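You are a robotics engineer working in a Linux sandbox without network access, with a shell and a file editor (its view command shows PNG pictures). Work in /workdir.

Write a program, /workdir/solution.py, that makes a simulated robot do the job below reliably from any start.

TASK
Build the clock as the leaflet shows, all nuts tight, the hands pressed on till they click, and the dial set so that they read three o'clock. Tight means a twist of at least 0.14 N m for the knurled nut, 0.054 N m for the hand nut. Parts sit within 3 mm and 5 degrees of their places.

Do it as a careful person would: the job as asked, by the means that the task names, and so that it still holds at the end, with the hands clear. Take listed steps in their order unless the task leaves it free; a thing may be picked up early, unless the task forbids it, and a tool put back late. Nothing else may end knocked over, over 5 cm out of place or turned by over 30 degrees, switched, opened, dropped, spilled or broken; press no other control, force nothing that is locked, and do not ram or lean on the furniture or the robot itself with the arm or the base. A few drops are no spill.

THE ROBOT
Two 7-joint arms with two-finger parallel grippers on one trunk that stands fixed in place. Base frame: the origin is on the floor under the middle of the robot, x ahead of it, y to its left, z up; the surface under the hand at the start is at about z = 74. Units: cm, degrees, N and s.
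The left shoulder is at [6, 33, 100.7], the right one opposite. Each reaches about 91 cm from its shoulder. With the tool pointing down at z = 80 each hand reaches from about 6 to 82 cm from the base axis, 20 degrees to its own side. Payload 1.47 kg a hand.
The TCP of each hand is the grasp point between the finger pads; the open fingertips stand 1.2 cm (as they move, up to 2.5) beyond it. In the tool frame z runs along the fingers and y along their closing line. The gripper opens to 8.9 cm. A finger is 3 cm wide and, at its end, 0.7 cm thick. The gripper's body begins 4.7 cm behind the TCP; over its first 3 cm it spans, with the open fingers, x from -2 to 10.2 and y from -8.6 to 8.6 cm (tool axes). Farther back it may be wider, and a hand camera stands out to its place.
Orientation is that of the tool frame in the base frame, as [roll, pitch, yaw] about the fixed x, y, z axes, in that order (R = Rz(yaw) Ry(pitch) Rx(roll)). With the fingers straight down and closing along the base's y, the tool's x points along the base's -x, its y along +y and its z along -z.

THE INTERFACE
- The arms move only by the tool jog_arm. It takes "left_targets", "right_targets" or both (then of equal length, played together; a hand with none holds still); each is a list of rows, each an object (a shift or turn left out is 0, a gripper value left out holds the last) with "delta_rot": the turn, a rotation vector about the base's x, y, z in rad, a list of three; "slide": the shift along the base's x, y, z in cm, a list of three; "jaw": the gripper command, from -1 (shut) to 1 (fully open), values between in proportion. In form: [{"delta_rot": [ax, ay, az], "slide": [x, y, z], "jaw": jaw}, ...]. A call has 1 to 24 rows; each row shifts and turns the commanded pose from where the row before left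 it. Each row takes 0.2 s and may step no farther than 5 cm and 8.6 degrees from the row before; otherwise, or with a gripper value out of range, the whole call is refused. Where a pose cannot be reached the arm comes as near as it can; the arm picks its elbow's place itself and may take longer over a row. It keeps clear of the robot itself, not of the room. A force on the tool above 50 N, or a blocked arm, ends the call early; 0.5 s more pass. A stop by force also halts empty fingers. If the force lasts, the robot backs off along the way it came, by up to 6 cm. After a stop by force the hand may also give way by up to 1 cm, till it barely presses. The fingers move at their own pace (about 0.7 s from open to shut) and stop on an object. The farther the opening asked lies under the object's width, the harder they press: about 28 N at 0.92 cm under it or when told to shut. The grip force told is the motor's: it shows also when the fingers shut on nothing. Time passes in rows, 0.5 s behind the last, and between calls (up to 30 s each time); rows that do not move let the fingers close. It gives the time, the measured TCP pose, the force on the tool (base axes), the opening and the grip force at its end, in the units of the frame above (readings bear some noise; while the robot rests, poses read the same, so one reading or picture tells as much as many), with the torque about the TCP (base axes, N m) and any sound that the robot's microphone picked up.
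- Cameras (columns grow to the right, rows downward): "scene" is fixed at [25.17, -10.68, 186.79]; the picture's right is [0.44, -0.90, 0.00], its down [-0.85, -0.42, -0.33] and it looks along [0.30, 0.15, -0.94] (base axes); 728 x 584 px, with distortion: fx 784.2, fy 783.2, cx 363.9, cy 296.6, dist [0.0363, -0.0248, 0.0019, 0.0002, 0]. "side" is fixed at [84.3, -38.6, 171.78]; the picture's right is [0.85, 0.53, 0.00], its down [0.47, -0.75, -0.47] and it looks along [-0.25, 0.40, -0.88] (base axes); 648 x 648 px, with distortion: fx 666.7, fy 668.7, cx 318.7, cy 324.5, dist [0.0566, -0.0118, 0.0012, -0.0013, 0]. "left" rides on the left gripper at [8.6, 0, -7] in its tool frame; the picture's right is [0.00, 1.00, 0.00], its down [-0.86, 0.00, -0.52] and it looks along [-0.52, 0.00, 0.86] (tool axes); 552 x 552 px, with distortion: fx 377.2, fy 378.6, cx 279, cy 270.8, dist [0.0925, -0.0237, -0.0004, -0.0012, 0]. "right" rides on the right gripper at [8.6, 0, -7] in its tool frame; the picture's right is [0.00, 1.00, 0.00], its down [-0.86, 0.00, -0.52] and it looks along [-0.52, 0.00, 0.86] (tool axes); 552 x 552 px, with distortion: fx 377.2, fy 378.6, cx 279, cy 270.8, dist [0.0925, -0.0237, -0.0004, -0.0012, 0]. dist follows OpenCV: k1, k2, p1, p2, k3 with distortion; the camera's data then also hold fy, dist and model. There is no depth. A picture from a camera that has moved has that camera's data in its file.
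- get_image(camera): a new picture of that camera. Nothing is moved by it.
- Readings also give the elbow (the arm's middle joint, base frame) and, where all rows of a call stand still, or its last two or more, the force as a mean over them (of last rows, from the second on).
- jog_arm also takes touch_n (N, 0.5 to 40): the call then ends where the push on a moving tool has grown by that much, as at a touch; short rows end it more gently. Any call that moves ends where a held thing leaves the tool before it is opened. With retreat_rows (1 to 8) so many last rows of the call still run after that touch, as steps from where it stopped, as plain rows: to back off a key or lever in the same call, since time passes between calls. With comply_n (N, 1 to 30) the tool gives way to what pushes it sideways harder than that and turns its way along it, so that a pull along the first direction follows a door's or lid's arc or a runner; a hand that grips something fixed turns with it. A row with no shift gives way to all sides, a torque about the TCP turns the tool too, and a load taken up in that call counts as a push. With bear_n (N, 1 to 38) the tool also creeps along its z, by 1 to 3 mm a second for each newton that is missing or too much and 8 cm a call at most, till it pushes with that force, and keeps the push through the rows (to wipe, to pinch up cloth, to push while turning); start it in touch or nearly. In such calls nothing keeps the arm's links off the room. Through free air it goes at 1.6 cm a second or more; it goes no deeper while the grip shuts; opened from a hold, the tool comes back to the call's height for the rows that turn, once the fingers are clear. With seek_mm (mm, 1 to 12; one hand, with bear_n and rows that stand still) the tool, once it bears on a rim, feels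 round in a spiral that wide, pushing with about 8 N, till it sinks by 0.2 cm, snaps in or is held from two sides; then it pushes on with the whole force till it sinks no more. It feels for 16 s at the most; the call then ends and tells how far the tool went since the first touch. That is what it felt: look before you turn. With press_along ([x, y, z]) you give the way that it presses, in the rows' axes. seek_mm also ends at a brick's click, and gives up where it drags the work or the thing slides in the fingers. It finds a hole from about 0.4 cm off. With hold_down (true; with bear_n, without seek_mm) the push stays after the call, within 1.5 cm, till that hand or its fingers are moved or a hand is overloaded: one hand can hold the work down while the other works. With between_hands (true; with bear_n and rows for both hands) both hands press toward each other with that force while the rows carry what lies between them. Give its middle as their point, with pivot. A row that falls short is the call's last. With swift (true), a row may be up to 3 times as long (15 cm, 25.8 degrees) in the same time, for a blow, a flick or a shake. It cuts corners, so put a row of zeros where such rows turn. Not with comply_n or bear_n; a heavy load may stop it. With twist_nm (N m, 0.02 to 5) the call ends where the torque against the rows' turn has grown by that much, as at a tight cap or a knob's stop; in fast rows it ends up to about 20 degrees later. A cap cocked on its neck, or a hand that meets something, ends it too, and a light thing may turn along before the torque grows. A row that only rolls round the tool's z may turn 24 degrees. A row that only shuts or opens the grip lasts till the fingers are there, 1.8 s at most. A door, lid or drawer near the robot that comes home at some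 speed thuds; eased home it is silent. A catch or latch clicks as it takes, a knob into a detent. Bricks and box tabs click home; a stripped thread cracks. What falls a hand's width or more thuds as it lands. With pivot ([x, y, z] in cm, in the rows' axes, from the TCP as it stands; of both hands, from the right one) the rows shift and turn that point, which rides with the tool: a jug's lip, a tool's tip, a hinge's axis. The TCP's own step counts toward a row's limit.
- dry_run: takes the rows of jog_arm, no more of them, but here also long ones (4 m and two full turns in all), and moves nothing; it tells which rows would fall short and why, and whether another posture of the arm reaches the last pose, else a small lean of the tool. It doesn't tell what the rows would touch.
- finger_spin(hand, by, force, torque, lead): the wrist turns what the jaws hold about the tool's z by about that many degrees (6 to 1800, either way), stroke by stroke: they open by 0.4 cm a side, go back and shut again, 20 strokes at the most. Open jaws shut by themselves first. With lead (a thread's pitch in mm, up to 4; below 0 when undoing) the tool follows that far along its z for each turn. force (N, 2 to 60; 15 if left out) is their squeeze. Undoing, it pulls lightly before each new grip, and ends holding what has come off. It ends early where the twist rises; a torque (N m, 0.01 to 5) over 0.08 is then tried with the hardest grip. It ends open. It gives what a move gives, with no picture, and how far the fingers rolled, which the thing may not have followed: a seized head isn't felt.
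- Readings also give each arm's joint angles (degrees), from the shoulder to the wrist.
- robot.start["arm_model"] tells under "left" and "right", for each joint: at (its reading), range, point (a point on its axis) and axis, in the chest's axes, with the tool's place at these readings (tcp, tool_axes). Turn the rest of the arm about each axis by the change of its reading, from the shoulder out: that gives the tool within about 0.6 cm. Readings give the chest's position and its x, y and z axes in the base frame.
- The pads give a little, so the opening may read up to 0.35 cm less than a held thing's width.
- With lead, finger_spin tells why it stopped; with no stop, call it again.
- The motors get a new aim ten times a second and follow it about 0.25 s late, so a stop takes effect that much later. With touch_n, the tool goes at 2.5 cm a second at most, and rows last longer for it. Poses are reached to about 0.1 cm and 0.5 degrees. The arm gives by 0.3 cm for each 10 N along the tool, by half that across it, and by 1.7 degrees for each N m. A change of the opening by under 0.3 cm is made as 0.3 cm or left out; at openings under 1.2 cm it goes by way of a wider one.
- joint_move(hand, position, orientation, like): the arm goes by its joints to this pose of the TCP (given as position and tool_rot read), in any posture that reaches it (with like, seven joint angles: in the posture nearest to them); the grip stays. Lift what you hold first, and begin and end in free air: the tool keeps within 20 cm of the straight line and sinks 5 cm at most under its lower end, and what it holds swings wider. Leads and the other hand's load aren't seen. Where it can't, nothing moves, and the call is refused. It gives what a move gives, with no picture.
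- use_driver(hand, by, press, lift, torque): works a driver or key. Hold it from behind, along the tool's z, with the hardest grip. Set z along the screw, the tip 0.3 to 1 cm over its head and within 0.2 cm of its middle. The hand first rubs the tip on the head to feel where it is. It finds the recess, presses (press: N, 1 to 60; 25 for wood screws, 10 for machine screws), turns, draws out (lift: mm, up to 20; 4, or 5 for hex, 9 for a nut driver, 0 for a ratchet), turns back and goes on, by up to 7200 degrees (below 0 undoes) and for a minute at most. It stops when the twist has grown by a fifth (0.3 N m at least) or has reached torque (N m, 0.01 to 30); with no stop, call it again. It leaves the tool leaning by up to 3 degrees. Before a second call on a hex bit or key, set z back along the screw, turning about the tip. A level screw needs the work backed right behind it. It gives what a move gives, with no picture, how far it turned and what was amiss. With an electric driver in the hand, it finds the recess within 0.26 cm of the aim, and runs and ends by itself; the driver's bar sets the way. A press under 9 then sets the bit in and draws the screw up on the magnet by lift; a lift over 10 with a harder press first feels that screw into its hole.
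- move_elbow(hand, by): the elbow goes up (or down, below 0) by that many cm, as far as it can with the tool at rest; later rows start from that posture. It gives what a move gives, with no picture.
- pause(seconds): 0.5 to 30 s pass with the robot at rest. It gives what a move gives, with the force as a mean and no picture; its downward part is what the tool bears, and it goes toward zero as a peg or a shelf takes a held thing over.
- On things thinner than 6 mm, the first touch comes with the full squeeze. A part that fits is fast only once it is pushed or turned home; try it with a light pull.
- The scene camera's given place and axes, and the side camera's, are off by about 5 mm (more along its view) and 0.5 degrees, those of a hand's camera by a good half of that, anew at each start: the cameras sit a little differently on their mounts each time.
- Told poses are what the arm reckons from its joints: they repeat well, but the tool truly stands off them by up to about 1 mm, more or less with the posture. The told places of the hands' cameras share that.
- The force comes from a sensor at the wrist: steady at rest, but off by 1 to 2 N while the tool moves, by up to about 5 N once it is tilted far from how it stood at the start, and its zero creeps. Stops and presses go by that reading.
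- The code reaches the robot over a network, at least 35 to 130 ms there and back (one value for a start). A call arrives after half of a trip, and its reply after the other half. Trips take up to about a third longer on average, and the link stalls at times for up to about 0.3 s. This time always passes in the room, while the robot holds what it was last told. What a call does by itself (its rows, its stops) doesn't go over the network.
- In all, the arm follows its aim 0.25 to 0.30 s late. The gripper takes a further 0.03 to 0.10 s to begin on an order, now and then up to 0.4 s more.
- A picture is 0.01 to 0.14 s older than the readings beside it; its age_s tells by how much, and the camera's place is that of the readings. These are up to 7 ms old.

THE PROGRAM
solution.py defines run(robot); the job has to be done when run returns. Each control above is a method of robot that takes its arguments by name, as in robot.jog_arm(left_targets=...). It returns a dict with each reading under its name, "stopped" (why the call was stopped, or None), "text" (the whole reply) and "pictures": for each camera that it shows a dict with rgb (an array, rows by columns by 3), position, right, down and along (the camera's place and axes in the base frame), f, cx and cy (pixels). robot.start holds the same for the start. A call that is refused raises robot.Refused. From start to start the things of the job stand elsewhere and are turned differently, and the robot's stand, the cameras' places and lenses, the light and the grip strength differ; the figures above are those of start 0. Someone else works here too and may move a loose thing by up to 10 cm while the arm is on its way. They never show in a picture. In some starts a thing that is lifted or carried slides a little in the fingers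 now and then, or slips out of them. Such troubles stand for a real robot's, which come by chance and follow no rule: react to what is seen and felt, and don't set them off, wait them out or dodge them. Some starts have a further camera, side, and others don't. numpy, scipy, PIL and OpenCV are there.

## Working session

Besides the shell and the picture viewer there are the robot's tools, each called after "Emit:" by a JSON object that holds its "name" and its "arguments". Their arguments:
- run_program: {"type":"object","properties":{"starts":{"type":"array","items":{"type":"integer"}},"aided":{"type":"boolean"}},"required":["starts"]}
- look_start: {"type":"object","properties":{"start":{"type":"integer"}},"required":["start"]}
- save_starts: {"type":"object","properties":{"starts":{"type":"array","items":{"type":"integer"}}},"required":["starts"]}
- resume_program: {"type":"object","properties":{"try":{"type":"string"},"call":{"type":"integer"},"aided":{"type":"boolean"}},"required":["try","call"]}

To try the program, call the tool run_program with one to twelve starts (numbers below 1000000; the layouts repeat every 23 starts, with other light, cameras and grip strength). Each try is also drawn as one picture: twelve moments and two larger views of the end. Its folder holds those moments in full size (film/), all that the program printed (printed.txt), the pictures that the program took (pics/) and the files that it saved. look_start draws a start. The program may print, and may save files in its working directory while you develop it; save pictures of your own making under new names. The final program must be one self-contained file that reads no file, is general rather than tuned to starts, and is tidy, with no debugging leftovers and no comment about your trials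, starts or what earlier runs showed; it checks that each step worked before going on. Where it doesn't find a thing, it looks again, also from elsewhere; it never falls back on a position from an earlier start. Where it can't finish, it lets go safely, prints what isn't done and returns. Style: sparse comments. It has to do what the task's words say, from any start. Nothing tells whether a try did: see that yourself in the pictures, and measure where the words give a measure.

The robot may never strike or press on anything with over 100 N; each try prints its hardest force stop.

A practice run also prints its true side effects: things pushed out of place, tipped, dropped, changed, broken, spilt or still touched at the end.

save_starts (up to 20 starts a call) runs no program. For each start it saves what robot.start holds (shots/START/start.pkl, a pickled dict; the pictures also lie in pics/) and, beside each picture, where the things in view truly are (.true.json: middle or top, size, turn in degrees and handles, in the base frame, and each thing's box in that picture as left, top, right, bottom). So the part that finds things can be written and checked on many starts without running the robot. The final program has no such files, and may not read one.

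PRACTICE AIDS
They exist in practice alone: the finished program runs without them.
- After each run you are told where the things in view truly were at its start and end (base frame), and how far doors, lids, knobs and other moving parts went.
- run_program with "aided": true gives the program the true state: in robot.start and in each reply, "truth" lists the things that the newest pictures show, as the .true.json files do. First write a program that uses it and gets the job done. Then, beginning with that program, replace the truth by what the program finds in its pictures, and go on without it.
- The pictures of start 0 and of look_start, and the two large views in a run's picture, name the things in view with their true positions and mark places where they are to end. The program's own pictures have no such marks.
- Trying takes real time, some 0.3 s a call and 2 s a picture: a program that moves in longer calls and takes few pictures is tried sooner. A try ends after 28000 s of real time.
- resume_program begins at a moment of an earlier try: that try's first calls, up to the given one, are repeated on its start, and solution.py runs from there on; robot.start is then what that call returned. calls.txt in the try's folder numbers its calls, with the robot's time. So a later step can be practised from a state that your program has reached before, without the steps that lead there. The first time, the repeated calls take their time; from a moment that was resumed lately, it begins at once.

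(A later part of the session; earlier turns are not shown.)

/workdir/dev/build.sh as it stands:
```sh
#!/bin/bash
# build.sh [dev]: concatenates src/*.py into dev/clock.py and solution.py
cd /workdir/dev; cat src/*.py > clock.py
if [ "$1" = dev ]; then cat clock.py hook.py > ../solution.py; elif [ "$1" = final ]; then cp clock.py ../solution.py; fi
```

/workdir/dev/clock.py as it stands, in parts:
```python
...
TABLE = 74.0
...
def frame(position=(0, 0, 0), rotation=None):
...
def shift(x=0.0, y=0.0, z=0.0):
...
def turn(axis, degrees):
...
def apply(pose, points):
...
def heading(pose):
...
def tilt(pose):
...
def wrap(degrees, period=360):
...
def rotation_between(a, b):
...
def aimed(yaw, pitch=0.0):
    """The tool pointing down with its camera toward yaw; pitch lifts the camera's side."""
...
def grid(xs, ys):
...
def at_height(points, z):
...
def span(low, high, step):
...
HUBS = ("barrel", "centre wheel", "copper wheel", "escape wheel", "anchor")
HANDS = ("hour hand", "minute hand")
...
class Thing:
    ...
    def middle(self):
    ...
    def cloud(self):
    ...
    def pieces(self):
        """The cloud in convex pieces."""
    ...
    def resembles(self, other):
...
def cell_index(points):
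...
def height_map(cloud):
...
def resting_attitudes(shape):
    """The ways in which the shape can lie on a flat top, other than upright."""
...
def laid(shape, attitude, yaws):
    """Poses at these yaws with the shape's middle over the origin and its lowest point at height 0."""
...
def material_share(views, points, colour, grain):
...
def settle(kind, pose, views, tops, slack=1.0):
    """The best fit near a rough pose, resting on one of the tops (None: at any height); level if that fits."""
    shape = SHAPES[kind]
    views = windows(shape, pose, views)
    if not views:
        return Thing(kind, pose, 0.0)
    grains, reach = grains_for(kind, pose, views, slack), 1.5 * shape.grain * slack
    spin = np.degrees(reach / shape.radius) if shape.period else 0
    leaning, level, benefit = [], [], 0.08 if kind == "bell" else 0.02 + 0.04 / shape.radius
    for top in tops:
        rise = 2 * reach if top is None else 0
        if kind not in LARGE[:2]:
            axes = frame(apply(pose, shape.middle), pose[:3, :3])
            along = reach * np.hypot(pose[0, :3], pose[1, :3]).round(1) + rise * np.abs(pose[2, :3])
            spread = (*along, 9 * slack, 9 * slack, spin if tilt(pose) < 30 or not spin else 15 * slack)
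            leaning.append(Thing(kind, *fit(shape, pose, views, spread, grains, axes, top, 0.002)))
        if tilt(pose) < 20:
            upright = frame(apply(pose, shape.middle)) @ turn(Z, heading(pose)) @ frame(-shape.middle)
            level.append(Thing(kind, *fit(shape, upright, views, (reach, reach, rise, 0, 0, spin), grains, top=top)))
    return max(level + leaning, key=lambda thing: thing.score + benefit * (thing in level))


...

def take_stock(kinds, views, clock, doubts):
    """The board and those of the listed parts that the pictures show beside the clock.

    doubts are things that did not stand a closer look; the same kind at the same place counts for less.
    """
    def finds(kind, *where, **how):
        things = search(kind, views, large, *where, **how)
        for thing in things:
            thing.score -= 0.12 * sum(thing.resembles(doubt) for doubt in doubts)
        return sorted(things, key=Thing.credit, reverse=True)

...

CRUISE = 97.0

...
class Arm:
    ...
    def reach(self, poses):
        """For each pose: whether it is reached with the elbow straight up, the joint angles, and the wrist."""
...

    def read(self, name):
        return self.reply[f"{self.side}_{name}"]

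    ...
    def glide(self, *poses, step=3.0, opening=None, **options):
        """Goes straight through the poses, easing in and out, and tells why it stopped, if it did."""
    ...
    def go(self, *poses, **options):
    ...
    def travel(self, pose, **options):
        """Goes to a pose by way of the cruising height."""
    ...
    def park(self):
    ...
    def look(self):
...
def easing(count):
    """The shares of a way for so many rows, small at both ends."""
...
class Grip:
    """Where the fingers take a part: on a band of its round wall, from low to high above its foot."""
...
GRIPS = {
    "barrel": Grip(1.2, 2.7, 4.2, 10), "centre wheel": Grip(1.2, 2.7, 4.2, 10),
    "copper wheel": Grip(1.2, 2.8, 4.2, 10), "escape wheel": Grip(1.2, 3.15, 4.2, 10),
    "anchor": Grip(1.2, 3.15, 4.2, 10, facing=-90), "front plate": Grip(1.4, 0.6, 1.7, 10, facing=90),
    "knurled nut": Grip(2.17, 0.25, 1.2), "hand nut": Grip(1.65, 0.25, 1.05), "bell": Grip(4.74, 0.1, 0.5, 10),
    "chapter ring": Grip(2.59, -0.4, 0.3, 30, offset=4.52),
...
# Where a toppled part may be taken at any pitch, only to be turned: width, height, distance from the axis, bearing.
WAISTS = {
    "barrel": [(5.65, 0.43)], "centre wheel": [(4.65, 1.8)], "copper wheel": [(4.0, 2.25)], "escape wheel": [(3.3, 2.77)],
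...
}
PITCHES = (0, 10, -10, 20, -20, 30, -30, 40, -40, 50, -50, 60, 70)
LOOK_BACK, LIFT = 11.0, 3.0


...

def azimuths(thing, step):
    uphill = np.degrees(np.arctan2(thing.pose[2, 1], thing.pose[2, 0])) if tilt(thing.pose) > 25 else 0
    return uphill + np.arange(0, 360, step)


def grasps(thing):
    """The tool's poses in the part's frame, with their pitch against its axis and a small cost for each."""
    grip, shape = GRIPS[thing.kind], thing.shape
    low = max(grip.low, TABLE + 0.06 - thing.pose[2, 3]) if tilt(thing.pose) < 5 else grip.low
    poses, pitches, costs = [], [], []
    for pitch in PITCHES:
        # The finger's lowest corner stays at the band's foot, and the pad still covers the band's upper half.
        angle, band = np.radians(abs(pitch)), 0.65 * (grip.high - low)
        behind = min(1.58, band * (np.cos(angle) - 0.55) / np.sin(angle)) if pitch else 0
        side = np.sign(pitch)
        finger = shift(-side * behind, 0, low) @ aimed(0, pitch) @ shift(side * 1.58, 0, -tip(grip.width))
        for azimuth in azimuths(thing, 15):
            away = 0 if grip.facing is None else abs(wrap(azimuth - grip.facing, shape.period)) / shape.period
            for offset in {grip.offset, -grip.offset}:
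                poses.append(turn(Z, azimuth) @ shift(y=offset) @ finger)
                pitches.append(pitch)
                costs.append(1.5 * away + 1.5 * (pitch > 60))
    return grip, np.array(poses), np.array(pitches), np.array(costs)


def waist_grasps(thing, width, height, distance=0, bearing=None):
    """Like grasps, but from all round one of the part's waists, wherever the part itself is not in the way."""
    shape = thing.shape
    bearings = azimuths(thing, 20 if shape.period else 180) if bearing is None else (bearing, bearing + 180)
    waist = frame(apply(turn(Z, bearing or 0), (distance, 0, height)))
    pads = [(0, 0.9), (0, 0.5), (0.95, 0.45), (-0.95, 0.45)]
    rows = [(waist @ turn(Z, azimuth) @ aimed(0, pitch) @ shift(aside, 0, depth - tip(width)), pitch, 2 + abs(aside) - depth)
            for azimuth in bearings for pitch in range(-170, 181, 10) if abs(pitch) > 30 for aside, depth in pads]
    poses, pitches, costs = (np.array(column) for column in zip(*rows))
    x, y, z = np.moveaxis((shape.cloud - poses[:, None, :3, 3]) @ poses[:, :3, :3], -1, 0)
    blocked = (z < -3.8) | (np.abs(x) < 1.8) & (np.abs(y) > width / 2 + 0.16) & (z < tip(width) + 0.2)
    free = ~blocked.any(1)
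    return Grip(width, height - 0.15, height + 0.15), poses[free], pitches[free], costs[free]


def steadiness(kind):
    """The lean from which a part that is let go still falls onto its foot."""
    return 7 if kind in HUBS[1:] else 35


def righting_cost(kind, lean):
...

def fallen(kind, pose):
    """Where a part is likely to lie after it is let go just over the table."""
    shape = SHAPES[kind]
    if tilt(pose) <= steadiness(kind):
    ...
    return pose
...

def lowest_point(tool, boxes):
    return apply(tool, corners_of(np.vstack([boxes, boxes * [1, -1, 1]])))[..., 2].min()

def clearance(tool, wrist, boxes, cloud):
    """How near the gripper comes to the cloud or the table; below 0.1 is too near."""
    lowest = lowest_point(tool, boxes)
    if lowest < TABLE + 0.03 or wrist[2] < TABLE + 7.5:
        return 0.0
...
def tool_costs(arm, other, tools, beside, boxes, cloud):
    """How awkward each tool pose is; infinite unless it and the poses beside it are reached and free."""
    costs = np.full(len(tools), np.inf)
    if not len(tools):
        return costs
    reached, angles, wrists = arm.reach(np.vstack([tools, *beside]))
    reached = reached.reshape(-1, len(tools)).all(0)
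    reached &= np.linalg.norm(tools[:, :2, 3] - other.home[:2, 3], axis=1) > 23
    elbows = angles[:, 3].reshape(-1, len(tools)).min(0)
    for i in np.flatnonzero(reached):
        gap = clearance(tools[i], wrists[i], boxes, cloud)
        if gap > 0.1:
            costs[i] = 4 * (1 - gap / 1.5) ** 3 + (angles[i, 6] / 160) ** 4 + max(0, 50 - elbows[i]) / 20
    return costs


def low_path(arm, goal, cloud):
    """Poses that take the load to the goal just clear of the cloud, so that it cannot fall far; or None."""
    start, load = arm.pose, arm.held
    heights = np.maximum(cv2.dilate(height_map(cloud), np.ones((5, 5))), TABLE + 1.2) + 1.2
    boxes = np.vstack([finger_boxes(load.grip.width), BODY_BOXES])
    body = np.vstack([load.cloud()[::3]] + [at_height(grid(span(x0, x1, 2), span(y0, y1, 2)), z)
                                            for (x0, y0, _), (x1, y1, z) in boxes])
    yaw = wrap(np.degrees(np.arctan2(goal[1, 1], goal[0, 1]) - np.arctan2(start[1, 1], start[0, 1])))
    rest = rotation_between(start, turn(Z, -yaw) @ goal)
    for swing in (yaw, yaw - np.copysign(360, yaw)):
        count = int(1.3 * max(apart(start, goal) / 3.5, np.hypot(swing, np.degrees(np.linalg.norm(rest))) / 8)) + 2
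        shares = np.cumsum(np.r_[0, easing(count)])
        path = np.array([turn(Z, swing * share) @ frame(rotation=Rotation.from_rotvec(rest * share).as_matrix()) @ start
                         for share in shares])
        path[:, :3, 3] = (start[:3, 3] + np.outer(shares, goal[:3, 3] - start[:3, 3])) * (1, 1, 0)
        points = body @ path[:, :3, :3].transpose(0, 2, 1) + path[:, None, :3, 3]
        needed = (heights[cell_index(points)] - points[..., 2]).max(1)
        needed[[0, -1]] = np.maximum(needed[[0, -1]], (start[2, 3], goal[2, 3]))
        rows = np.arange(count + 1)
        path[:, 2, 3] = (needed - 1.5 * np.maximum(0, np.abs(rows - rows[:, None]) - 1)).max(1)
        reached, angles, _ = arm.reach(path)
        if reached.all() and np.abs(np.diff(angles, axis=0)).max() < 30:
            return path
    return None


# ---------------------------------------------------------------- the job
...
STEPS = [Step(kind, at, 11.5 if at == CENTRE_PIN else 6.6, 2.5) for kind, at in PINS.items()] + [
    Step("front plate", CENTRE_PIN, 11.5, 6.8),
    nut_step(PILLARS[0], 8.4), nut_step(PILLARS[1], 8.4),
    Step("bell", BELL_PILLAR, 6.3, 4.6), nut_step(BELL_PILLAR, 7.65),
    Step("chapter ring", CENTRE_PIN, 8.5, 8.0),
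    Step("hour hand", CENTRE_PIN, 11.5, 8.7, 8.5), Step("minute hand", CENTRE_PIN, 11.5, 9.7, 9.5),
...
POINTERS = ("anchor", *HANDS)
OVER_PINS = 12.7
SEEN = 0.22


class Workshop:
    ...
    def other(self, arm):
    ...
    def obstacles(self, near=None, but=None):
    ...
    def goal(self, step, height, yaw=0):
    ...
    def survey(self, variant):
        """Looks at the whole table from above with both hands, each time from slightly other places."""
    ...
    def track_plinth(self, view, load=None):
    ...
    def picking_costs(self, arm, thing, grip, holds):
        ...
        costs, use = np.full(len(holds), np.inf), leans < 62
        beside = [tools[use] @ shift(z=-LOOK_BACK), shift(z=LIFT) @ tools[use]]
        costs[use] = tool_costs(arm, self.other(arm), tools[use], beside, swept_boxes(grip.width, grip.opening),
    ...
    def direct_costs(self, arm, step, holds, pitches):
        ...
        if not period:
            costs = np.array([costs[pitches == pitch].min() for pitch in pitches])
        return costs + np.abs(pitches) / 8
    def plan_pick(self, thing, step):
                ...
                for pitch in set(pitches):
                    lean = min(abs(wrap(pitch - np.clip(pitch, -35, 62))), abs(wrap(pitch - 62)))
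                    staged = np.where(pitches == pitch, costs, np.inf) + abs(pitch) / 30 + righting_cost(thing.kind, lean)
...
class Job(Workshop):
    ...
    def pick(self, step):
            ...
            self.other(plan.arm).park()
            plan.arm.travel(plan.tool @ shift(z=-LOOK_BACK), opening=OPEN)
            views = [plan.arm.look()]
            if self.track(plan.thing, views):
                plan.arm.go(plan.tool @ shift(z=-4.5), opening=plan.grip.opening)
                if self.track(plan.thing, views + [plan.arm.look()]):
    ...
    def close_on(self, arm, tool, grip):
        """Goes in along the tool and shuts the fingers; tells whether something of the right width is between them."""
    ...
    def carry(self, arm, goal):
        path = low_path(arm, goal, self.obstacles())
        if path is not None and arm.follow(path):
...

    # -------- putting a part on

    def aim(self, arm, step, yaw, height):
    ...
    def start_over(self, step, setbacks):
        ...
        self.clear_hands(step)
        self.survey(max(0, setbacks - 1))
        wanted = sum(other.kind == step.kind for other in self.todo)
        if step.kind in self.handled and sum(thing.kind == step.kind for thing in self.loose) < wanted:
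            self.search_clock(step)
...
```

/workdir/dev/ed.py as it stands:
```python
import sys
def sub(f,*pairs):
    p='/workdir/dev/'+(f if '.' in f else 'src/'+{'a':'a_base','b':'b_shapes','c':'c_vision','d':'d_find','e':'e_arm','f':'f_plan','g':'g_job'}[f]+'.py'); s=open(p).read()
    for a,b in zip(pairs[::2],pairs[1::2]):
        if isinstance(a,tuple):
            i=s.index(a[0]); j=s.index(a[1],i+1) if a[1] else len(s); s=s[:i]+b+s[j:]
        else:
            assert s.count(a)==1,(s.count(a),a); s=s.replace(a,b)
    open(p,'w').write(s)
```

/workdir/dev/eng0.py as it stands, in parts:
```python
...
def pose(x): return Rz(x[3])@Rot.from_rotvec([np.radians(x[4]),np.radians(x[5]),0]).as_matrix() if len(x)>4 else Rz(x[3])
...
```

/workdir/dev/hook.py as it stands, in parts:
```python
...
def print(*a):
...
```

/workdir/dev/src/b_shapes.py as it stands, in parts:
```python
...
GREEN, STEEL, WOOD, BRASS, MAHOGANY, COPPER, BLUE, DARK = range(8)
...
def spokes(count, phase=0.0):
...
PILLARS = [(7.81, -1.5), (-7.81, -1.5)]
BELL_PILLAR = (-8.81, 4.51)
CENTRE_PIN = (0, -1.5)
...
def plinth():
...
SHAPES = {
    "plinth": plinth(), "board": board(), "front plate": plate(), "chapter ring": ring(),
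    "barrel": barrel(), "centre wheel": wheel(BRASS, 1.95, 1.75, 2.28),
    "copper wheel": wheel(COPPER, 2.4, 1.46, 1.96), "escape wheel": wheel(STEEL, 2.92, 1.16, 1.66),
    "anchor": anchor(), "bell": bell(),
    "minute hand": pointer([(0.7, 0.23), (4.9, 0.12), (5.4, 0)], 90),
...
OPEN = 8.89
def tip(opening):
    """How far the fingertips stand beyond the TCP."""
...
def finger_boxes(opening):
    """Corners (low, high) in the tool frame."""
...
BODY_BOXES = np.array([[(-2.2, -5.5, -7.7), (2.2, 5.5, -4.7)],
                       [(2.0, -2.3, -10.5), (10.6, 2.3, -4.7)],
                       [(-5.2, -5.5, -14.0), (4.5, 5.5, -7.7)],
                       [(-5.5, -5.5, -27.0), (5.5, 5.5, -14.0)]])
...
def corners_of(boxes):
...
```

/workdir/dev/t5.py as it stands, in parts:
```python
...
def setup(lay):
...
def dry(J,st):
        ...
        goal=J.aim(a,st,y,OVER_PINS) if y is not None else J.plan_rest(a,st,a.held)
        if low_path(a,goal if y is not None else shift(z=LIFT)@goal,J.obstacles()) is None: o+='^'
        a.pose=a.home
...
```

View /workdir/view/a.png

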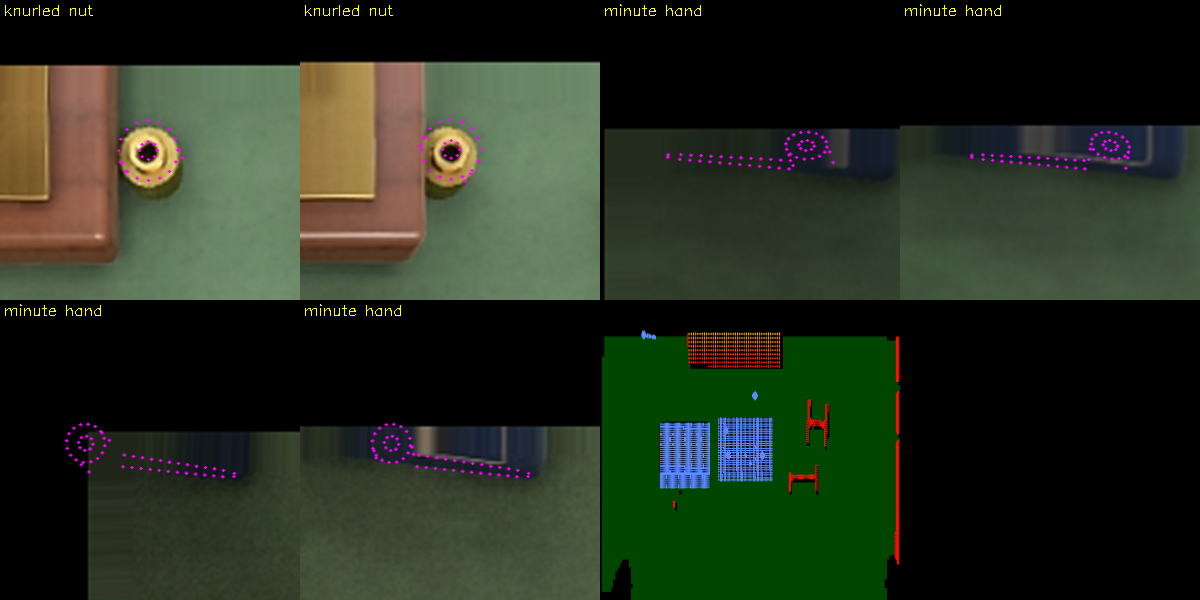

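```bash
cd /workdir/dev; python - <<'E'
from ed import sub
sub('d',
"""            thing.score -= 0.12 * sum(thing.resembles(doubt) for doubt in doubts)
""","""            thing.score -= 0.12 * sum(thing.resembles(doubt) for doubt in doubts) + overspill(thing, views)
""",
"def take_stock(",'''def overspill(thing, views):
    """The share of a blue part's surroundings that is as blue: the edge of a box can look like a blade."""
    if thing.shape.colour != BLUE:
        return 0.0
    around = thing.middle[:2] + grid(*[np.arange(-7, 7, 0.4)] * 2)
    gaps = cKDTree(thing.cloud()[:, :2]).query(around)[0]
    halo = at_height(around[(gaps > 0.6) & (gaps < 1.4)], thing.middle[2])
    return max(0.0, 1.5 * material_share(views, halo, BLUE, 0.2).mean() - 0.15)


def take_stock(''')
sub('f',
("WAISTS = {","PITCHES"),
'''UPPER_HUB = (1.2, 3.6)
WAISTS = {
    "barrel": [(5.65, 0.43), UPPER_HUB], "centre wheel": [(4.65, 1.8), UPPER_HUB],
    "copper wheel": [(4.0, 2.25), UPPER_HUB], "escape wheel": [(3.3, 2.77), UPPER_HUB],
    "anchor": [(1.2, 1.2), UPPER_HUB, (0.5, 2.8, 1.7, -36.4), (0.5, 2.8, 1.7, -143.6)],
    "bell": [(4.74, 0.3)], "knurled nut": [(2.17, 0.6)], "hand nut": [(1.65, 0.55)],
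    **{hand: [(1.42, 0.3), (1.42, 0.75)] for hand in HANDS},
}
''',
("def grasps(thing):","def fallen("),
'''def grasps(thing):
    """The tool's poses in the part's frame, with their pitch against its axis and a small cost for each."""
    grip, shape = GRIPS[thing.kind], thing.shape
    low = max(grip.low, TABLE + 0.06 - thing.pose[2, 3]) if tilt(thing.pose) < 5 else grip.low
    poses, pitches, costs = [], [], []
    for pitch, aside in [(pitch, 0) for pitch in PITCHES] + [(0, 0.9), (0, -0.9)]:
        # The finger's lowest corner stays at the band's foot, and the pad still covers the band's upper half.
        angle, band = np.radians(abs(pitch)), 0.65 * (grip.high - low)
        behind = min(1.58, band * (np.cos(angle) - 0.55) / np.sin(angle)) if pitch else 0
        side = np.sign(pitch)
        finger = shift(aside - side * behind, 0, low) @ aimed(0, pitch) @ shift(side * 1.58, 0, -tip(grip.width))
        for azimuth in azimuths(thing, 15):
            away = 0 if grip.facing is None else abs(wrap(azimuth - grip.facing, shape.period)) / shape.period
            for offset in {grip.offset, -grip.offset}:
                poses.append(turn(Z, azimuth) @ shift(y=offset) @ finger)
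                pitches.append(pitch)
                costs.append(1.5 * away + 1.5 * (pitch > 60) + 4 * abs(aside))
    return grip, np.array(poses), np.array(pitches), np.array(costs)


def waist_grasps(thing, width, height, distance=0, bearing=None):
    """Like grasps, but from all round one of the part's waists, wherever the part itself is not in the way."""
    shape = thing.shape
    bearings = azimuths(thing, 15 if shape.period else 180) if bearing is None else (bearing, bearing + 180)
    waist = frame(apply(turn(Z, bearing or 0), (distance, 0, height)))
    approaches = [(waist @ turn(Z, azimuth) @ aimed(0, pitch), pitch)
                  for azimuth in bearings for pitch in range(-170, 181, 10) if abs(pitch) > 30]
    pads = [(0, 0.9), (0, 0.5), (0.95, 0.45), (-0.95, 0.45), (1.25, 0.55), (-1.25, 0.55)]
    rows = [(approach @ shift(aside, 0, depth - tip(width)), pitch, 2 + aside ** 2 - depth)
            for approach, pitch in approaches if thing.pose[2] @ approach[:, 2] < -0.4 for aside, depth in pads]
    poses, pitches, costs = (np.array(column) for column in zip(*rows))
    x, y, z = np.moveaxis((shape.cloud - poses[:, None, :3, 3]) @ poses[:, :3, :3], -1, 0)
    blocked = (z < -3.8) | (np.abs(x) < 1.78) & (np.abs(y) > width / 2 + 0.16) & (z < tip(width) + 0.2)
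    free = ~blocked.any(1)
    return Grip(width, height - 0.15, height + 0.15), poses[free], pitches[free], costs[free]


def righting_cost(kind, lean):
    """The trouble that is left after a part is let go at this lean."""
    return 2 * lean / STEADY[kind] if lean <= STEADY[kind] else 10 + lean / 12


''',
"LOOK_BACK, LIFT =",'''# The lean from which a part that is let go still falls onto its foot.
STEADY = {kind: 7 if kind in HUBS[1:] else 52 if kind in ("bell", *HANDS) else 38 for kind in GRIPS}
LOOK_BACK, LIFT =''',
'''    shape = SHAPES[kind]
    if tilt(pose) <= steadiness(kind):''','''    if tilt(pose) <= STEADY[kind]:''',
("def lowest_point(","def clearance("),
'''def lowest_point(tools, boxes):
    corners = corners_of(np.vstack([boxes, boxes * [1, -1, 1]])).reshape(-1, 3)
    return (tools[..., 2, :3] @ corners.T).min(-1) + tools[..., 2, 3]


''',
"    if lowest < TABLE + 0.03 or wrist[2] < TABLE + 7.5:","    if wrist[2] < TABLE + 7.5:",
'''    """How near the gripper comes to the cloud or the table; below 0.1 is too near."""''','''    """How near the gripper comes to the cloud; below 0.1 is too near."""''',
("    costs = np.full(len(tools), np.inf)\n    if not len(tools)",None),
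'''    costs = np.full(len(tools), np.inf)
    use = np.flatnonzero((lowest_point(tools, boxes) > TABLE + 0.03) & other.leaves_free(tools))
    if not len(use):
        return costs
    reached, angles, wrists = arm.reach(np.vstack([poses[use] for poses in (tools, *beside)]))
    elbows = angles[:, 3].reshape(-1, len(use)).min(0)
    for i in np.flatnonzero(reached.reshape(-1, len(use)).all(0)):
        gap = clearance(tools[use[i]], wrists[i], boxes, cloud)
        if gap > 0.1:
            costs[use[i]] = 4 * (1 - gap / 1.5) ** 3 + (angles[i, 6] / 160) ** 4 + max(0, 50 - elbows[i]) / 20
    return costs


def curve(start, goal, swing, bulge):
    """Closely spaced poses at height 0 that bend to one side while the tool swings about the vertical."""
    rest = rotation_between(start, turn(Z, -swing) @ goal)
    way = (goal - start)[:2, 3]
    length = np.linalg.norm(way)
    count = int(1.3 * max(np.hypot(length, 3 * bulge) / 3.5, np.hypot(swing, np.degrees(np.linalg.norm(rest))) / 8)) + 2
    shares = np.cumsum(np.r_[0, easing(count)])
    path = np.array([turn(Z, swing * share) @ frame(rotation=Rotation.from_rotvec(rest * share).as_matrix())
                     @ frame(rotation=start[:3, :3]) for share in shares])
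    aside = np.array([-way[1], way[0]]) * bulge / max(length, 1.0)
    path[:, :2, 3] = start[:2, 3] + np.outer(shares, way) + np.outer(4 * shares * (1 - shares), aside)
    return path


def low_path(arm, other, goal, cloud, bare):
    """Poses that take the load to the goal just clear of the cloud and mostly over the bare table; or None."""
    start, load = arm.pose, arm.held
    heights = np.maximum(cv2.dilate(height_map(cloud), np.ones((5, 5))), TABLE + 1.0) + 1.2
    perils = 8 * cv2.blur(1.0 - bare.reshape(heights.shape), (7, 7), borderType=cv2.BORDER_REPLICATE)
    boxes = np.vstack([finger_boxes(load.grip.width), BODY_BOXES])
    body = np.vstack([load.cloud()[::3]] + [at_height(grid(span(x0, x1, 2), span(y0, y1, 2)), z)
                                            for (x0, y0, _), (x1, y1, z) in boxes])
    yaw = wrap(np.degrees(np.arctan2(goal[1, 1], goal[0, 1]) - np.arctan2(start[1, 1], start[0, 1])))
    options = []
    for swing in (yaw, yaw - np.copysign(360, yaw)):
        for bulge in (0, 6, -6, 12, -12, 19, -19):
            path = curve(start, goal, swing, bulge)
            points = body @ path[:, :3, :3].transpose(0, 2, 1) + path[:, None, :3, 3]
            needed = (heights[cell_index(points)] - points[..., 2]).max(1)
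            needed[[0, -1]] = np.maximum(needed[[0, -1]], (start[2, 3], goal[2, 3]))
            rows = np.arange(len(path))
            path[:, 2, 3] = (needed - 1.8 * np.maximum(0, np.abs(rows - rows[:, None]) - 1)).max(1)
            falls = points[..., 2].min(1) + path[:, 2, 3] - TABLE
            options.append((np.sum(falls + perils[cell_index(path[:, :3, 3])]), path))
    for _, path in sorted(options, key=lambda option: option[0]):
        reached, angles, _ = arm.reach(path)
        if (reached & other.leaves_free(path)).all() and np.abs(np.diff(angles, axis=0)).max() < 30:
            return path
    return None


''')
sub('e',"    def read(self, name):",'''    def leaves_free(self, poses):
        """Which poses of the other hand are well clear of this one while it is parked."""
        return np.linalg.norm(poses[:, :2, 3] - self.home[:2, 3], axis=1) > 23

    def standing_back(self, pose):
        """Where the camera has a good view of what the fingers are to take at this pose."""
        inward = self.shoulder - pose[:2, 3]
        inward /= np.linalg.norm(inward)
        poses = [shift(*inward * nearer) @ pose @ shift(z=-back) for back in (11, 8) for nearer in (0, 1.5, 3, 5)]
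        return next(iter(np.array(poses)[self.reach(poses)[0]]), pose @ shift(z=-POISED))

    def read(self, name):''',
"CRUISE = 97.0","CRUISE, POISED, LIFT = 97.0, 4.5, 3.0")
sub('f',"LOOK_BACK, LIFT = 11.0, 3.0\n","")
sub('g',
"tools[use] @ shift(z=-LOOK_BACK)","tools[use] @ shift(z=-POISED)",
"plan.arm.travel(plan.tool @ shift(z=-LOOK_BACK), opening=OPEN)","plan.arm.travel(plan.arm.standing_back(plan.tool), opening=OPEN)",
"plan.arm.go(plan.tool @ shift(z=-4.5), opening","plan.arm.go(plan.tool @ shift(z=-POISED), opening",
"path = low_path(arm, goal, self.obstacles())","path = low_path(arm, self.other(arm), goal, self.obstacles(), self.ground.bare)",
"lean = min(abs(wrap(pitch - np.clip(pitch, -35, 62))), abs(wrap(pitch - 62)))","lean = min(abs(pitch - np.clip(pitch, -35, 70)), abs(wrap(pitch - 70)))",
"    # -------- putting a part on\n",'''    def draw_near(self):
        """Slides the plinth a little by its long pin if a pillar stands too far off for an upright hand."""
        pillars = apply(self.plinth.pose, at_height([*PILLARS, BELL_PILLAR], 0))[:, :2]

        def farthest(slide):
            return np.min([np.linalg.norm(pillars + slide - arm.shoulder, axis=1) for arm in self.arms], 0).max()

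        slides = [slide for length in (1.5, 2.5, 3.5, 4.3) for slide in spokes(24)[:, :2] * length
                  if farthest(slide) < UPRIGHT_REACH - 0.5]
        if farthest(0) < UPRIGHT_REACH or not slides or len(self.todo) < 4:
            return
        around = cKDTree(np.vstack([self.ground.cloud] + [thing.cloud() for thing in self.loose])[:, :2])
        foot = self.plinth.pieces()[0][:, :2]
        slide = max(slides, key=lambda slide: min(2.5, around.query(foot + slide)[0].min()) - np.linalg.norm(slide) / 4)
        grip, pin = Grip(0.48, 8.9, 11), apply(self.plinth.pose, (*CENTRE_PIN, 0))
        arm = min(self.arms, key=lambda arm: np.linalg.norm(arm.shoulder - pin[:2]))
        facing = np.degrees(np.arctan2(*(arm.shoulder - pin[:2])[::-1]))
        hold = shift(*CENTRE_PIN, grip.low + tip(grip.width)) @ aimed(facing + 90 - heading(self.plinth.pose))
        self.other(arm).park()
        arm.travel(shift(z=5) @ self.plinth.pose @ hold, opening=4.0)
        self.track_plinth(arm.look())
        held = self.close_on(arm, self.plinth.pose @ hold, grip)
        if held:
            arm.glide(shift(*slide) @ arm.pose, step=0.3, touch_n=20)
        arm.grip(4.0)
        arm.go(shift(z=5) @ arm.pose)
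        self.survey(0)

    # -------- putting a part on
''',
"OVER_PINS = 12.7\n","OVER_PINS = 12.7\nUPRIGHT_REACH = 69.6\n",
"        self.survey(max(0, setbacks - 1))\n","        self.survey(max(0, setbacks - 1))\n        self.draw_near()\n")
sub('t5.py',"low_path(a,goal if y is not None else shift(z=LIFT)@goal,J.obstacles())","low_path(a,J.other(a),goal if y is not None else shift(z=LIFT)@goal,J.obstacles(),J.ground.bare)")
E
./build.sh; export OMP_NUM_THREADS=1; (python ts.py 016_start47:455 016_start49:290 016_start47:488 016_start60 016_start47:580 > o1.txt 2>&1;  python t5.py 0 1 2 3 4 5 6 7 8 9  >> o1.txt 2>&1 ) &  (python t5.py 10 11 12 13 14 15 16 17 18 19 20 21 22 > o2.txt 2>&1); wait; cat o1.txt o2.txt
```

```text
016_start47 455 6s minute hand MISSING; FALSE minute hand s0.65 [91. 50. 74.]
016_start49 290 8s plinth s0.43 e0.3 y-0 t0/0; minute hand MISSING; FALSE knurled nut s0.54 [ 58. -16.  75.]; FALSE minute hand s0.66 [90. 42. 75.]
016_start47 488 11s minute h s0.55 e0.1 y-84 t90/90
016_start60 0 16s anchor s0.39 e0.3 y-2 t83/86
016_start47 580 12s minute h s0.57 e0.2 y-84 t89/90
0 [58.  6.] 6s 
1 [63.  3.] 7s knurut R10/7.9> L0/0.7; hournd L0/5.6; minund NOPLAN([92. 55. 74.]); handut R20/8.5> L0/0.7
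2 [58.  4.] 8s knurut R0/7.2> L0/0.7
3 [62. -3.] 7s knurut NOPLAN([79.  8. 75.]); minund L10/8.8> R0/1.0
4 [64. -3.] 9s anchor R10/5.3; hournd L10/8.7> L0/1.0; handut R10/7.9> L0/0.7
5 [63.  9.] 8s centel L50/10.6> L0/1.3; hournd L10/8.3> L0/1.0; minund L0/5.0
6 [46.  7.] 8s hournd L10/8.7> R0/1.2; minund L10/8.4> L0/0.8
7 [ 65. -11.] 9s coppel L0/7.2> R0/2.3; escael L0/7.2> R0/2.8; anchor L0/7.3> R0/3.3; knurut R20/8.6> L0/0.3; knurut L60/12.0> L0/0.5; hournd L-10/8.2> R0/1.0
8 [38. -5.] 7s escael L-30/9.8^> L0/2.7
9 [ 58. -12.] 6s 
10 [57. -6.] 6s bellll L20/8.9^> R0/0.9
11 [64. -4.] 15s coppel R-40/10.8> L0/2.4; anchor L10/6.8; knurut R0/7.2> R0/7.2> R0/7.2> R0/7.2> STUCK; bellll L40/9.9^> R0/1.6; hournd L10/8.4> L0/1.2
12 [56.  1.] 6s 
13 [62. -9.] 6s centel L0/2.6> R0/1.3; coppel L-10/8.0; anchor R-10/6.9; minund L0/5.4
Traceback (most recent call last):
  File "/workdir/dev/t5.py", line 41, in <module>
    o,w=dry(J,st); J.fitted.append(Thing(st.kind,shift(*st.at,st.seat)))
        ~~~^^^^^^
  File "/workdir/dev/t5.py", line 23, in dry
    P=[p for t in T if (p:=J.plan_pick(t,st))]
                           ~~~~~~~~~~~^^^^^^
  File "/workdir/dev/clock.py", line 1576, in plan_pick
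    families += [waist_grasps(thing, *waist) for waist in WAISTS.get(thing.kind, [])]
                 ~~~~~~~~~~~~^^^^^^^^^^^^^^^
  File "/workdir/dev/clock.py", line 1271, in waist_grasps
    poses, pitches, costs = (np.array(column) for column in zip(*rows))
    ^^^^^^^^^^^^^^^^^^^^^
ValueError: not enough values to unpack (expected 3, got 0)
```

```bash
cd /workdir/dev; python - <<'E'
from ed import sub
sub('d',("def overspill(","def take_stock("),'''def hemmed_in(thing, views):
    """How much of a blue part's surroundings is not seen to be bare: the edge of a box can look like a blade."""
    if thing.shape.colour != BLUE:
        return 0.0
    around = thing.middle[:2] + grid(*[np.arange(-7, 7, 0.4)] * 2)
    gaps = cKDTree(thing.cloud()[:, :2]).query(around)[0]
    halo = at_height(around[(gaps > 0.6) & (gaps < 1.4)], thing.middle[2])
    return max(0.0, 0.75 - sum(material_share(views, halo, colour, 0.2).mean() for colour in (GREEN, WOOD)))


''',"overspill(thing, views)\n","hemmed_in(thing, views)\n")
sub('f',("    approaches = [(waist","    x, y, z = np.moveaxis"),
'''    pitches = [pitch for pitch in range(-170, 181, 10) if abs(pitch) > 30]
    pads = np.array([(0, 0.9), (0, 0.5), (0.95, 0.45), (-0.95, 0.45), (1.25, 0.55), (-1.25, 0.55)])
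    approaches = np.array([waist @ turn(Z, azimuth) @ aimed(0, pitch) for azimuth in bearings for pitch in pitches])
    downward = approaches[:, :, 2] @ thing.pose[2] < -0.4
    offsets = [shift(aside, 0, depth - tip(width)) for aside, depth in pads]
    poses = (approaches[downward, None] @ offsets).reshape(-1, 4, 4)
    pitches = np.repeat(np.tile(pitches, len(bearings))[downward], len(pads))
    costs = np.tile(2 + pads[:, 0] ** 2 - pads[:, 1], downward.sum())
''')
sub('g',"costs = np.array([costs[pitches == pitch].min() for pitch in pitches])","costs = np.repeat(costs.reshape(-1, AZIMUTHS).min(1), AZIMUTHS)")
sub('f',"        for azimuth in azimuths(thing, 15):\n            away","        for azimuth in azimuths(thing, AZIMUTHS):\n            away",
"azimuths(thing, 15 if shape.period else 180)","azimuths(thing, AZIMUTHS if shape.period else 2)",
"def azimuths(thing, step):","def azimuths(thing, count):","np.arange(0, 360, step)\n","np.arange(count) * 360 / count\n",
"PITCHES = (","AZIMUTHS = 24\nPITCHES = (")
E
./build.sh; export OMP_NUM_THREADS=1; (python ts.py 016_start47:455 016_start49:290 016_start47 016_start60 > o1.txt 2>&1;  python t9.py 1 minute hour bell  >> o1.txt 2>&1 ) &  (python t5.py 13 14 15 16 17 18 19 20 21 22 > o2.txt 2>&1; python t9.py 2 anchor escape barrel knurled >> o2.txt 2>&1); wait; cat o1.txt o2.txt
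```

```text
016_start47 455 8s minute h s0.55 e0.2 y-82 t92/90
016_start49 290 8s plinth s0.43 e0.3 y-0 t0/0; FALSE knurled nut s0.54 [ 58. -16.  75.]
016_start47 0 17s minute hand MISSING
016_start60 0 15s anchor s0.46 e0.3 y-2 t83/86
minute t135 [-0.69 -0.17] 0s  NOPLAN([ 58. -43.  75.]) | NOPLAN([ 57. -15.  75.]) | NOPLAN([40. -9. 75.]) | NOPLAN([75. 42. 75.])
minute t90 [-1.  -0.1] 3s  Lw90/14.0>1.0 | Lw90/14.0>1.0 | Lw90/14.0>1.0 | Lw90/14.0>1.0
minute t90 [ 1.  -0.1] 3s  Rw90/14.3^>0.8 | Lw90/14.0>0.8 | Rw90/14.1^>0.8 | Rw90/14.0^>0.8
minute t90 [-0.75  0.66] 2s  Lw90/14.0>1.0 | Rw90/14.7^>1.1 | Lw90/14.0>1.0 | Lw90/14.4>1.0
minute t90 [0.12 0.99] 3s  Rw90/12.5^>0.9 | Rw90/12.5^>0.9 | Rw70/12.7^>0.9 | Rw90/12.5^>0.9
minute t90 [-0.35  0.94] 3s  Rw90/14.0^>1.1 | Rw90/14.0>1.1 | Rw90/14.0^>1.1 | Lw90/14.7^>0.9
minute t90 [0.57 0.82] 3s  Rw90/14.0^>0.8 | Rw90/14.0^>0.8 | Lw90/14.0>0.8 | Rw90/14.0^>0.8
minute t180 [0. 0.] 5s  Rw150/33.0>t150 Lw150/32.9>t150 Lw150/32.9>t150 Lw150/32.9>t150 STUCK | Rw150/32.9>t76 Lw90/14.0>0.8 | Rw150/32.9>t150 Lw150/32.9>t150 Lw150/32.9>t150 Lw150/32.9>t150 STUCK | Rw150/32.9>t150 Lw150/32.9>t150 Lw150/32.9>t76 Rw90/14.0^> STUCK
minute t90 [0.89 0.46] 3s  Lw90/14.1>0.8 | Rw90/14.8^>0.8 | Lw90/14.0>0.8 | Rw90/14.1^>0.8
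hour h t136 [-0.25  0.65] 0s  NOPLAN([ 69. -40.  75.]) | NOPLAN([45. -9. 75.]) | NOPLAN([ 38. -40.  75.]) | NOPLAN([ 35. -12.  75.])
hour h t136 [-0.25 -0.65] 0s  NOPLAN([ 38. -38.  75.]) | NOPLAN([45. -1. 75.]) | NOPLAN([ 56. -18.  75.]) | NOPLAN([68. 38. 75.])
hour h t90 [-0.14  0.99] 3s  Rw90/14.0^>1.3 | Rw90/14.2^>1.3 | Lw90/14.6>1.2 | Rw90/14.1^>1.3
hour h t90 [0.89 0.46] 3s  Rw90/14.0^>1.1 | Rw90/14.0^>1.1 | Rw90/14.1^>1.1 | Rw90/14.0^>1.1
hour h t90 [0.57 0.82] 3s  Lw90/14.0>1.1 | Lw90/14.1>1.1 | Rw90/14.4^>1.2 | Lw90/14.6>1.1
hour h t90 [-0.14 -0.99] 4s  Lw90/14.0>1.0 | Lw90/14.0^>1.0 | Rw90/15.0^>1.0 | Rw90/14.8^>1.0
hour h t90 [1. 0.] 4s  Rw90/12.5^>1.0 | Lw90/12.9>1.0 | Lw90/12.5>1.0 | Lw90/12.5>1.0
hour h t90 [ 0.89 -0.46] 3s  Lw90/14.0>1.0 | Rw90/14.2^>1.0 | Lw90/14.9>1.0 | Lw90/14.2>1.0
hour h t180 [0. 0.] 5s  Rw150/32.9>t80 Lw90/14.0>1.2 | Rw150/32.9>t150 Lw150/32.9>t80 Rw90/14.0^>1.3 | Rw150/32.9>t80 Lw90/14.0>1.2 | Lw150/32.9>t80 Rw90/14.0^>1.3
hour h t90 [ 0.57 -0.82] 3s  Lw-90/27.8>1.1 | Lw90/14.5^>1.0 | Rw90/14.0^>1.0 | Rw90/14.3^>1.0
bell t180 [0. 0.] 7s  Lw160/32.4^>t98 Rw150/31.4^>t88 Lw150/31.4^>t88 Rw150/31.4^>t88 STUCK | Lw170/33.5^>t108 Rw150/31.4^>t88 Lw150/31.4^>t88 Rw150/31.4^>t88 STUCK | Rw150/31.4>t88 Lw150/31.4^>t88 Lw150/31.4^>t88 Lw150/31.4^>t88 STUCK | Rw150/31.4>t88 Lw150/31.4^>t88 Lw150/31.4^>t88 Lw150/31.4^>t88 STUCK
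13 [62. -9.] 6s coppel L-10/8.0; anchor R-10/6.9; minund L0/5.4
14 [56. -1.] 8s barrel L20/8.5> L10/2.1; anchor Lw-90/28.3>t48 Lw70/12.3> R0/2.9
15 [ 52. -16.] 7s coppel R10/5.6; handut L20/8.5> R0/0.8
16 [58.  1.] 6s 
17 [61. -8.] 7s anchor L-10/8.5> R0/3.2
18 [37. -4.] 5s knurut R10/7.9> L0/0.4; knurut NOPLAN([ 79. -14.  75.])
19 [55.  9.] 7s anchor L10/5.6
20 [41. -4.] 6s bellll L-30/9.6^> L0/1.0
21 [54. -9.] 5s barrel L-30/10.1^> R10/2.1; centel L30/9.2> R0/1.3; knurut none; minund L0/5.4^
22 [59.  5.] 5s knurut R0/7.2> L0/1.1
anchor t55 [-0.8   0.21] 1s  R0/5.0^ | L-10/6.3 | R0/4.5 | R10/5.3
anchor t86 [ 0.31 -0.95] 3s  Rw70/12.3^>2.6 | Rw70/12.3^>2.6 | Lw70/12.3>2.7 | Rw70/12.8^>2.6
anchor t86 [ 0.75 -0.66] 3s  Rw70/11.7^>2.6 | Lw70/11.6>2.7 | Rw70/12.2>2.6 | Lw70/11.6>2.7
anchor t87 [-0.5  -0.86] 3s  Lw70/12.0>3.2 | Lw90/24.6^>t28 R0/4.9 | Rw70/12.1>2.6 | Lw70/12.0>3.2
anchor t68 [0.   0.93] 2s  R50/9.5^>2.6 | L60/9.5>2.6 | R-10/6.7 | R40/9.5^>2.6
anchor t147 [0.44 0.33] 5s  Rw110/27.9^>t80 L-10/6.1 | Lw110/27.9>t80 R0/5.2 | Rw120/28.9>t90 L-10/6.1 | Rw110/27.9^>t80 L-10/6.1
anchor t55 [0.66 0.48] 2s  R0/5.0 | L40/9.2>2.7 | L-10/6.2 | L50/9.4>2.6
anchor t131 [0.   0.76] 5s  Lw100/26.9^>t70 R-10/6.6 | Lw90/25.7^>t28 R-10/6.5 | Lw100/26.6^>t38 R-10/6.5 | Rw100/26.5>t38 R-10/6.4
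anchor t97 [-0.1  -0.99] 3s  Rw70/13.5^>2.6 | Lw70/13.5>3.1 | Lw70/14.1^>3.1 | Rw70/13.5^>2.6
anchor t146 [-0.55  0.15] 6s  Rw110/27.8^>t80 L-10/6.3 | Rw110/27.9>t80 L-10/6.3 | Rw110/27.8^>t80 L-10/6.3 | Rw110/28.0^>t80 L-10/6.3
anchor t180 [0. 0.] 8s  Rw140/30.5>t78 R0/4.9 | Lw140/30.5^>t95 Lw70/11.6>2.7 | Rw140/30.5^>t110 Rw70/11.6>2.6 | Rw140/30.5^>t85 L-10/6.3
escape t71 [0.94 0.  ] 2s  L60/9.7>2.7 | R40/9.6^>2.7 | R60/10.2^>2.7 | R-10/6.3
escape t131 [0.75 0.  ] 3s  Rw100/25.6>t30 R-10/6.4 | Lw100/25.6^>t30 R50/9.6>2.7 | Rw100/25.6>t30 R-10/6.4 | Rw100/25.6>t30 R-10/6.4
escape t180 [0. 0.] 4s  Lw150/31.4^>t88 R-10/6.4 | Rw150/31.4>t88 Lw150/31.4^>t88 R-10/6.4 | Lw150/31.4^>t88 Lw150/31.4^>t88 R-10/6.4 | Lw150/31.4^>t88 R-10/6.4
barrel t122 [0.85 0.  ] 4s  Lw90/13.4> L10/2.1 | Lw90/13.4> L10/2.1 | Rw120/26.6>t58 Lw90/13.4> L10/2.1 | Lw90/13.4> L10/2.1
barrel t180 [0. 0.] 5s  Rw140/30.1>t70 Lw90/13.4> L10/2.1 | Rw140/30.2>t70 Lw90/13.4> L10/2.1 | Lw140/30.1>t70 Rw90/13.4^> L10/2.1 | Rw140/30.4>t70 Lw140/30.1>t70 Rw90/13.4^> L10/2.1
knurle t90 [1. 0.] 3s  Lw80/12.9>0.3 | Rw70/11.8^>0.3 | Rw70/11.7^>0.3 | Rw70/11.7^>0.3
```

```bash
cd /workdir/dev; cat > t11.py <<'E'
from t5 import *
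import t5,clock
def lp(arm,other,goal,cloud,bare):
    p=clock.low_path(arm,other,goal,cloud,bare)
    if p is None:
        s=arm.pose; R,A,_=arm.reach([s,goal]); print('  ',arm.side,s[:3,3].round(),round(180-tilt(s)),A[0].round(),'->',goal[:3,3].round(),round(180-tilt(goal)),A[1].round())
        yaw = wrap(np.degrees(np.arctan2(goal[1, 1], goal[0, 1]) - np.arctan2(s[1, 1], s[0, 1])))
        for sw in (yaw,yaw-np.copysign(360,yaw)):
            P=curve(s,goal,sw,0); P[:,2,3]=np.linspace(s[2,3],goal[2,3],len(P)); R,A,_=arm.reach(P); d=np.abs(np.diff(A,axis=0))
            print('      sw%.0f'%sw,''.join('.x'[not r] for r in R),d.max(0).round(),other.leaves_free(P).all())
    return p
t5.low_path=lp
for lay in (8,10,11,20,21):
    J=setup(lay)
    for st in STEPS: dry(J,st); J.fitted.append(Thing(st.kind,shift(*st.at,st.seat)))
rng=np.random.default_rng(1)
for kind in ('knurled nut','minute hand'):
  st=[s for s in STEPS if s.kind==kind][0]; sh=SHAPES[kind]; A=[a for a in resting_attitudes(sh) if abs(tilt(a)-90)<3][0]
  for c in ((45,-20),(70,-35),(40,20)):
    J=setup(0); J.loose=[t for t in J.loose if t.kind!=kind]; J.loose.append(Thing(kind,shift(*c,TABLE)@laid(sh,A,[rng.uniform(0,360)])[0])); print(dry(J,st))
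E
OMP_NUM_THREADS=1 python t11.py
```

```text
   left [86. 27. 83.] 30 [   8.   64.    0.   51.  -25.   43. -131.] -> [36. 15. 83.] 30 [ 31.  14.   0. 123.   0.  73.   1.]
      sw123 ...................... [2. 3. 0. 5. 3. 4. 8.] True
      sw-237 ........x................................ [  2.   3.   0.   5.  10.   4. 347.] True
   left [85. 33. 80.] 20 [ 1. 68.  0. 46. -6. 47. 15.] -> [ 42. -24.  80.] 20 [ 59.  41.   0.  93. -19.  30.  45.]
      sw-41 ............................. [3. 3. 0. 6. 1. 3. 2.] True
      sw319 .................xxxxxxxxxxx.......................... [  2.   5.   0.  10.   6.   7. 352.] True
   left [90. 32. 80.] 40 [ 1. 69.  0. 55. -2. 16.  3.] -> [36. -9. 80.] 40 [ 49.  22.   0. 147. -14. -29.   4.]
      sw-60 ............................ [  6.   3.   0.  21. 168.  34. 160.] True
      sw300 ................xxxxxxxxxxxxxx..................... [  8.  17.   0.  31. 162.  35. 353.] True
   left [86. 32. 80.] 30 [ -2.  67.   0.  50.  27.  41. 127.] -> [45. 18. 80.] 28 [ 23.  25.   0. 111.  -4.  71.  -5.]
      sw-176 ............................... [2. 2. 0. 3. 2. 3. 6.] True
      sw184 .......x........................ [  2.   3.   0.   6.  14.   5. 344.] True
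   left [84.  9. 83.] 30 [  19.   67.    0.   47.  -16.   39. -149.] -> [36.  6. 83.] 30 [ 55.  10.   0. 131. -32.  57. -42.]
      sw58 ..................... [3. 4. 0. 8. 4. 2. 8.] True
      sw-302 .....xx............................................. [  2.   2.   0.   4.   6.   4. 351.] True
   left [78. 32. 80.] 0 [ 1. 68.  0. 39.  0. 73. -7.] -> [ 54. -11.  90.] 0 [ 43.  41.   0.  71.   0.  69. 116.]
      sw81 ..................... [3. 4. 0. 6. 0. 2. 8.] True
      sw-279 ...............................xxx.............. [  1.   2.   0.   3.   0.   1. 354.] True
   right [ 46. -20.  80.] 20 [ 16.  19.   0. 120.   5.  60.   9.] -> [41. -7. 80.] 45 [ 44.  19.   0. 163.  14. -47.   1.]
      sw26 .............. [ 16.   5.   0.  22. 156.  35. 143.] True
      sw-334 ..........................xxxx............................ [  5.  11.   0.  19. 166.  57. 354.] True
(' Rw70/11.7^> R0/0.3', np.float64(11.732699115340143))
   right [ 69. -35.  80.] 20 [  -1.   33.    0.  107.  -16.   21. -150.] -> [41. -7. 80.] 45 [ 44.  19.   0. 163.  14. -47.   1.]
      sw-132 .......................... [  8.   7.   0.  20. 153.  46. 149.] True
      sw228 ....xxx.................................. [  8.  13.   0.  17. 173.  64. 353.] True
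(' Rw70/12.4^> R0/0.3', np.float64(12.417790475437288))
(' Lw70/11.9> R0/0.3', np.float64(11.863845662250885))
   right [ 46. -20.  80.] 0 [ 17.   9.   0. 138.  -0.  33.  30.] -> [41. -6. 80.] 62 [ 45.  40.   0. 159.  13. -81.   5.]
      sw43 ............x.. [  6.  31.   0.   7. 176. 112. 167.] True
      sw-317 .......................xxxxx....................xx..... [  4.  31.   0.   5. 172. 119. 355.] True
(' Rw90/14.6^> R0/0.9', np.float64(14.604697596875138))
   right [ 69. -34.  80.] 0 [  -1.   43.    0.   84.   -0.   53. -118.] -> [41. -6. 80.] 62 [ 45.  40.   0. 159.  13. -81.   5.]
      sw-88 .................... [  8.  24.   0.  12. 164.  96. 162.] True
      sw272 ............xxxxx...........................xx.. [  4.  32.   0.   4. 176. 124. 355.] True
(' Rw90/14.3^> R0/0.9', np.float64(14.281278137984945))
(' Lw-90/27.8> R0/1.1', np.float64(27.795833337128904))
```

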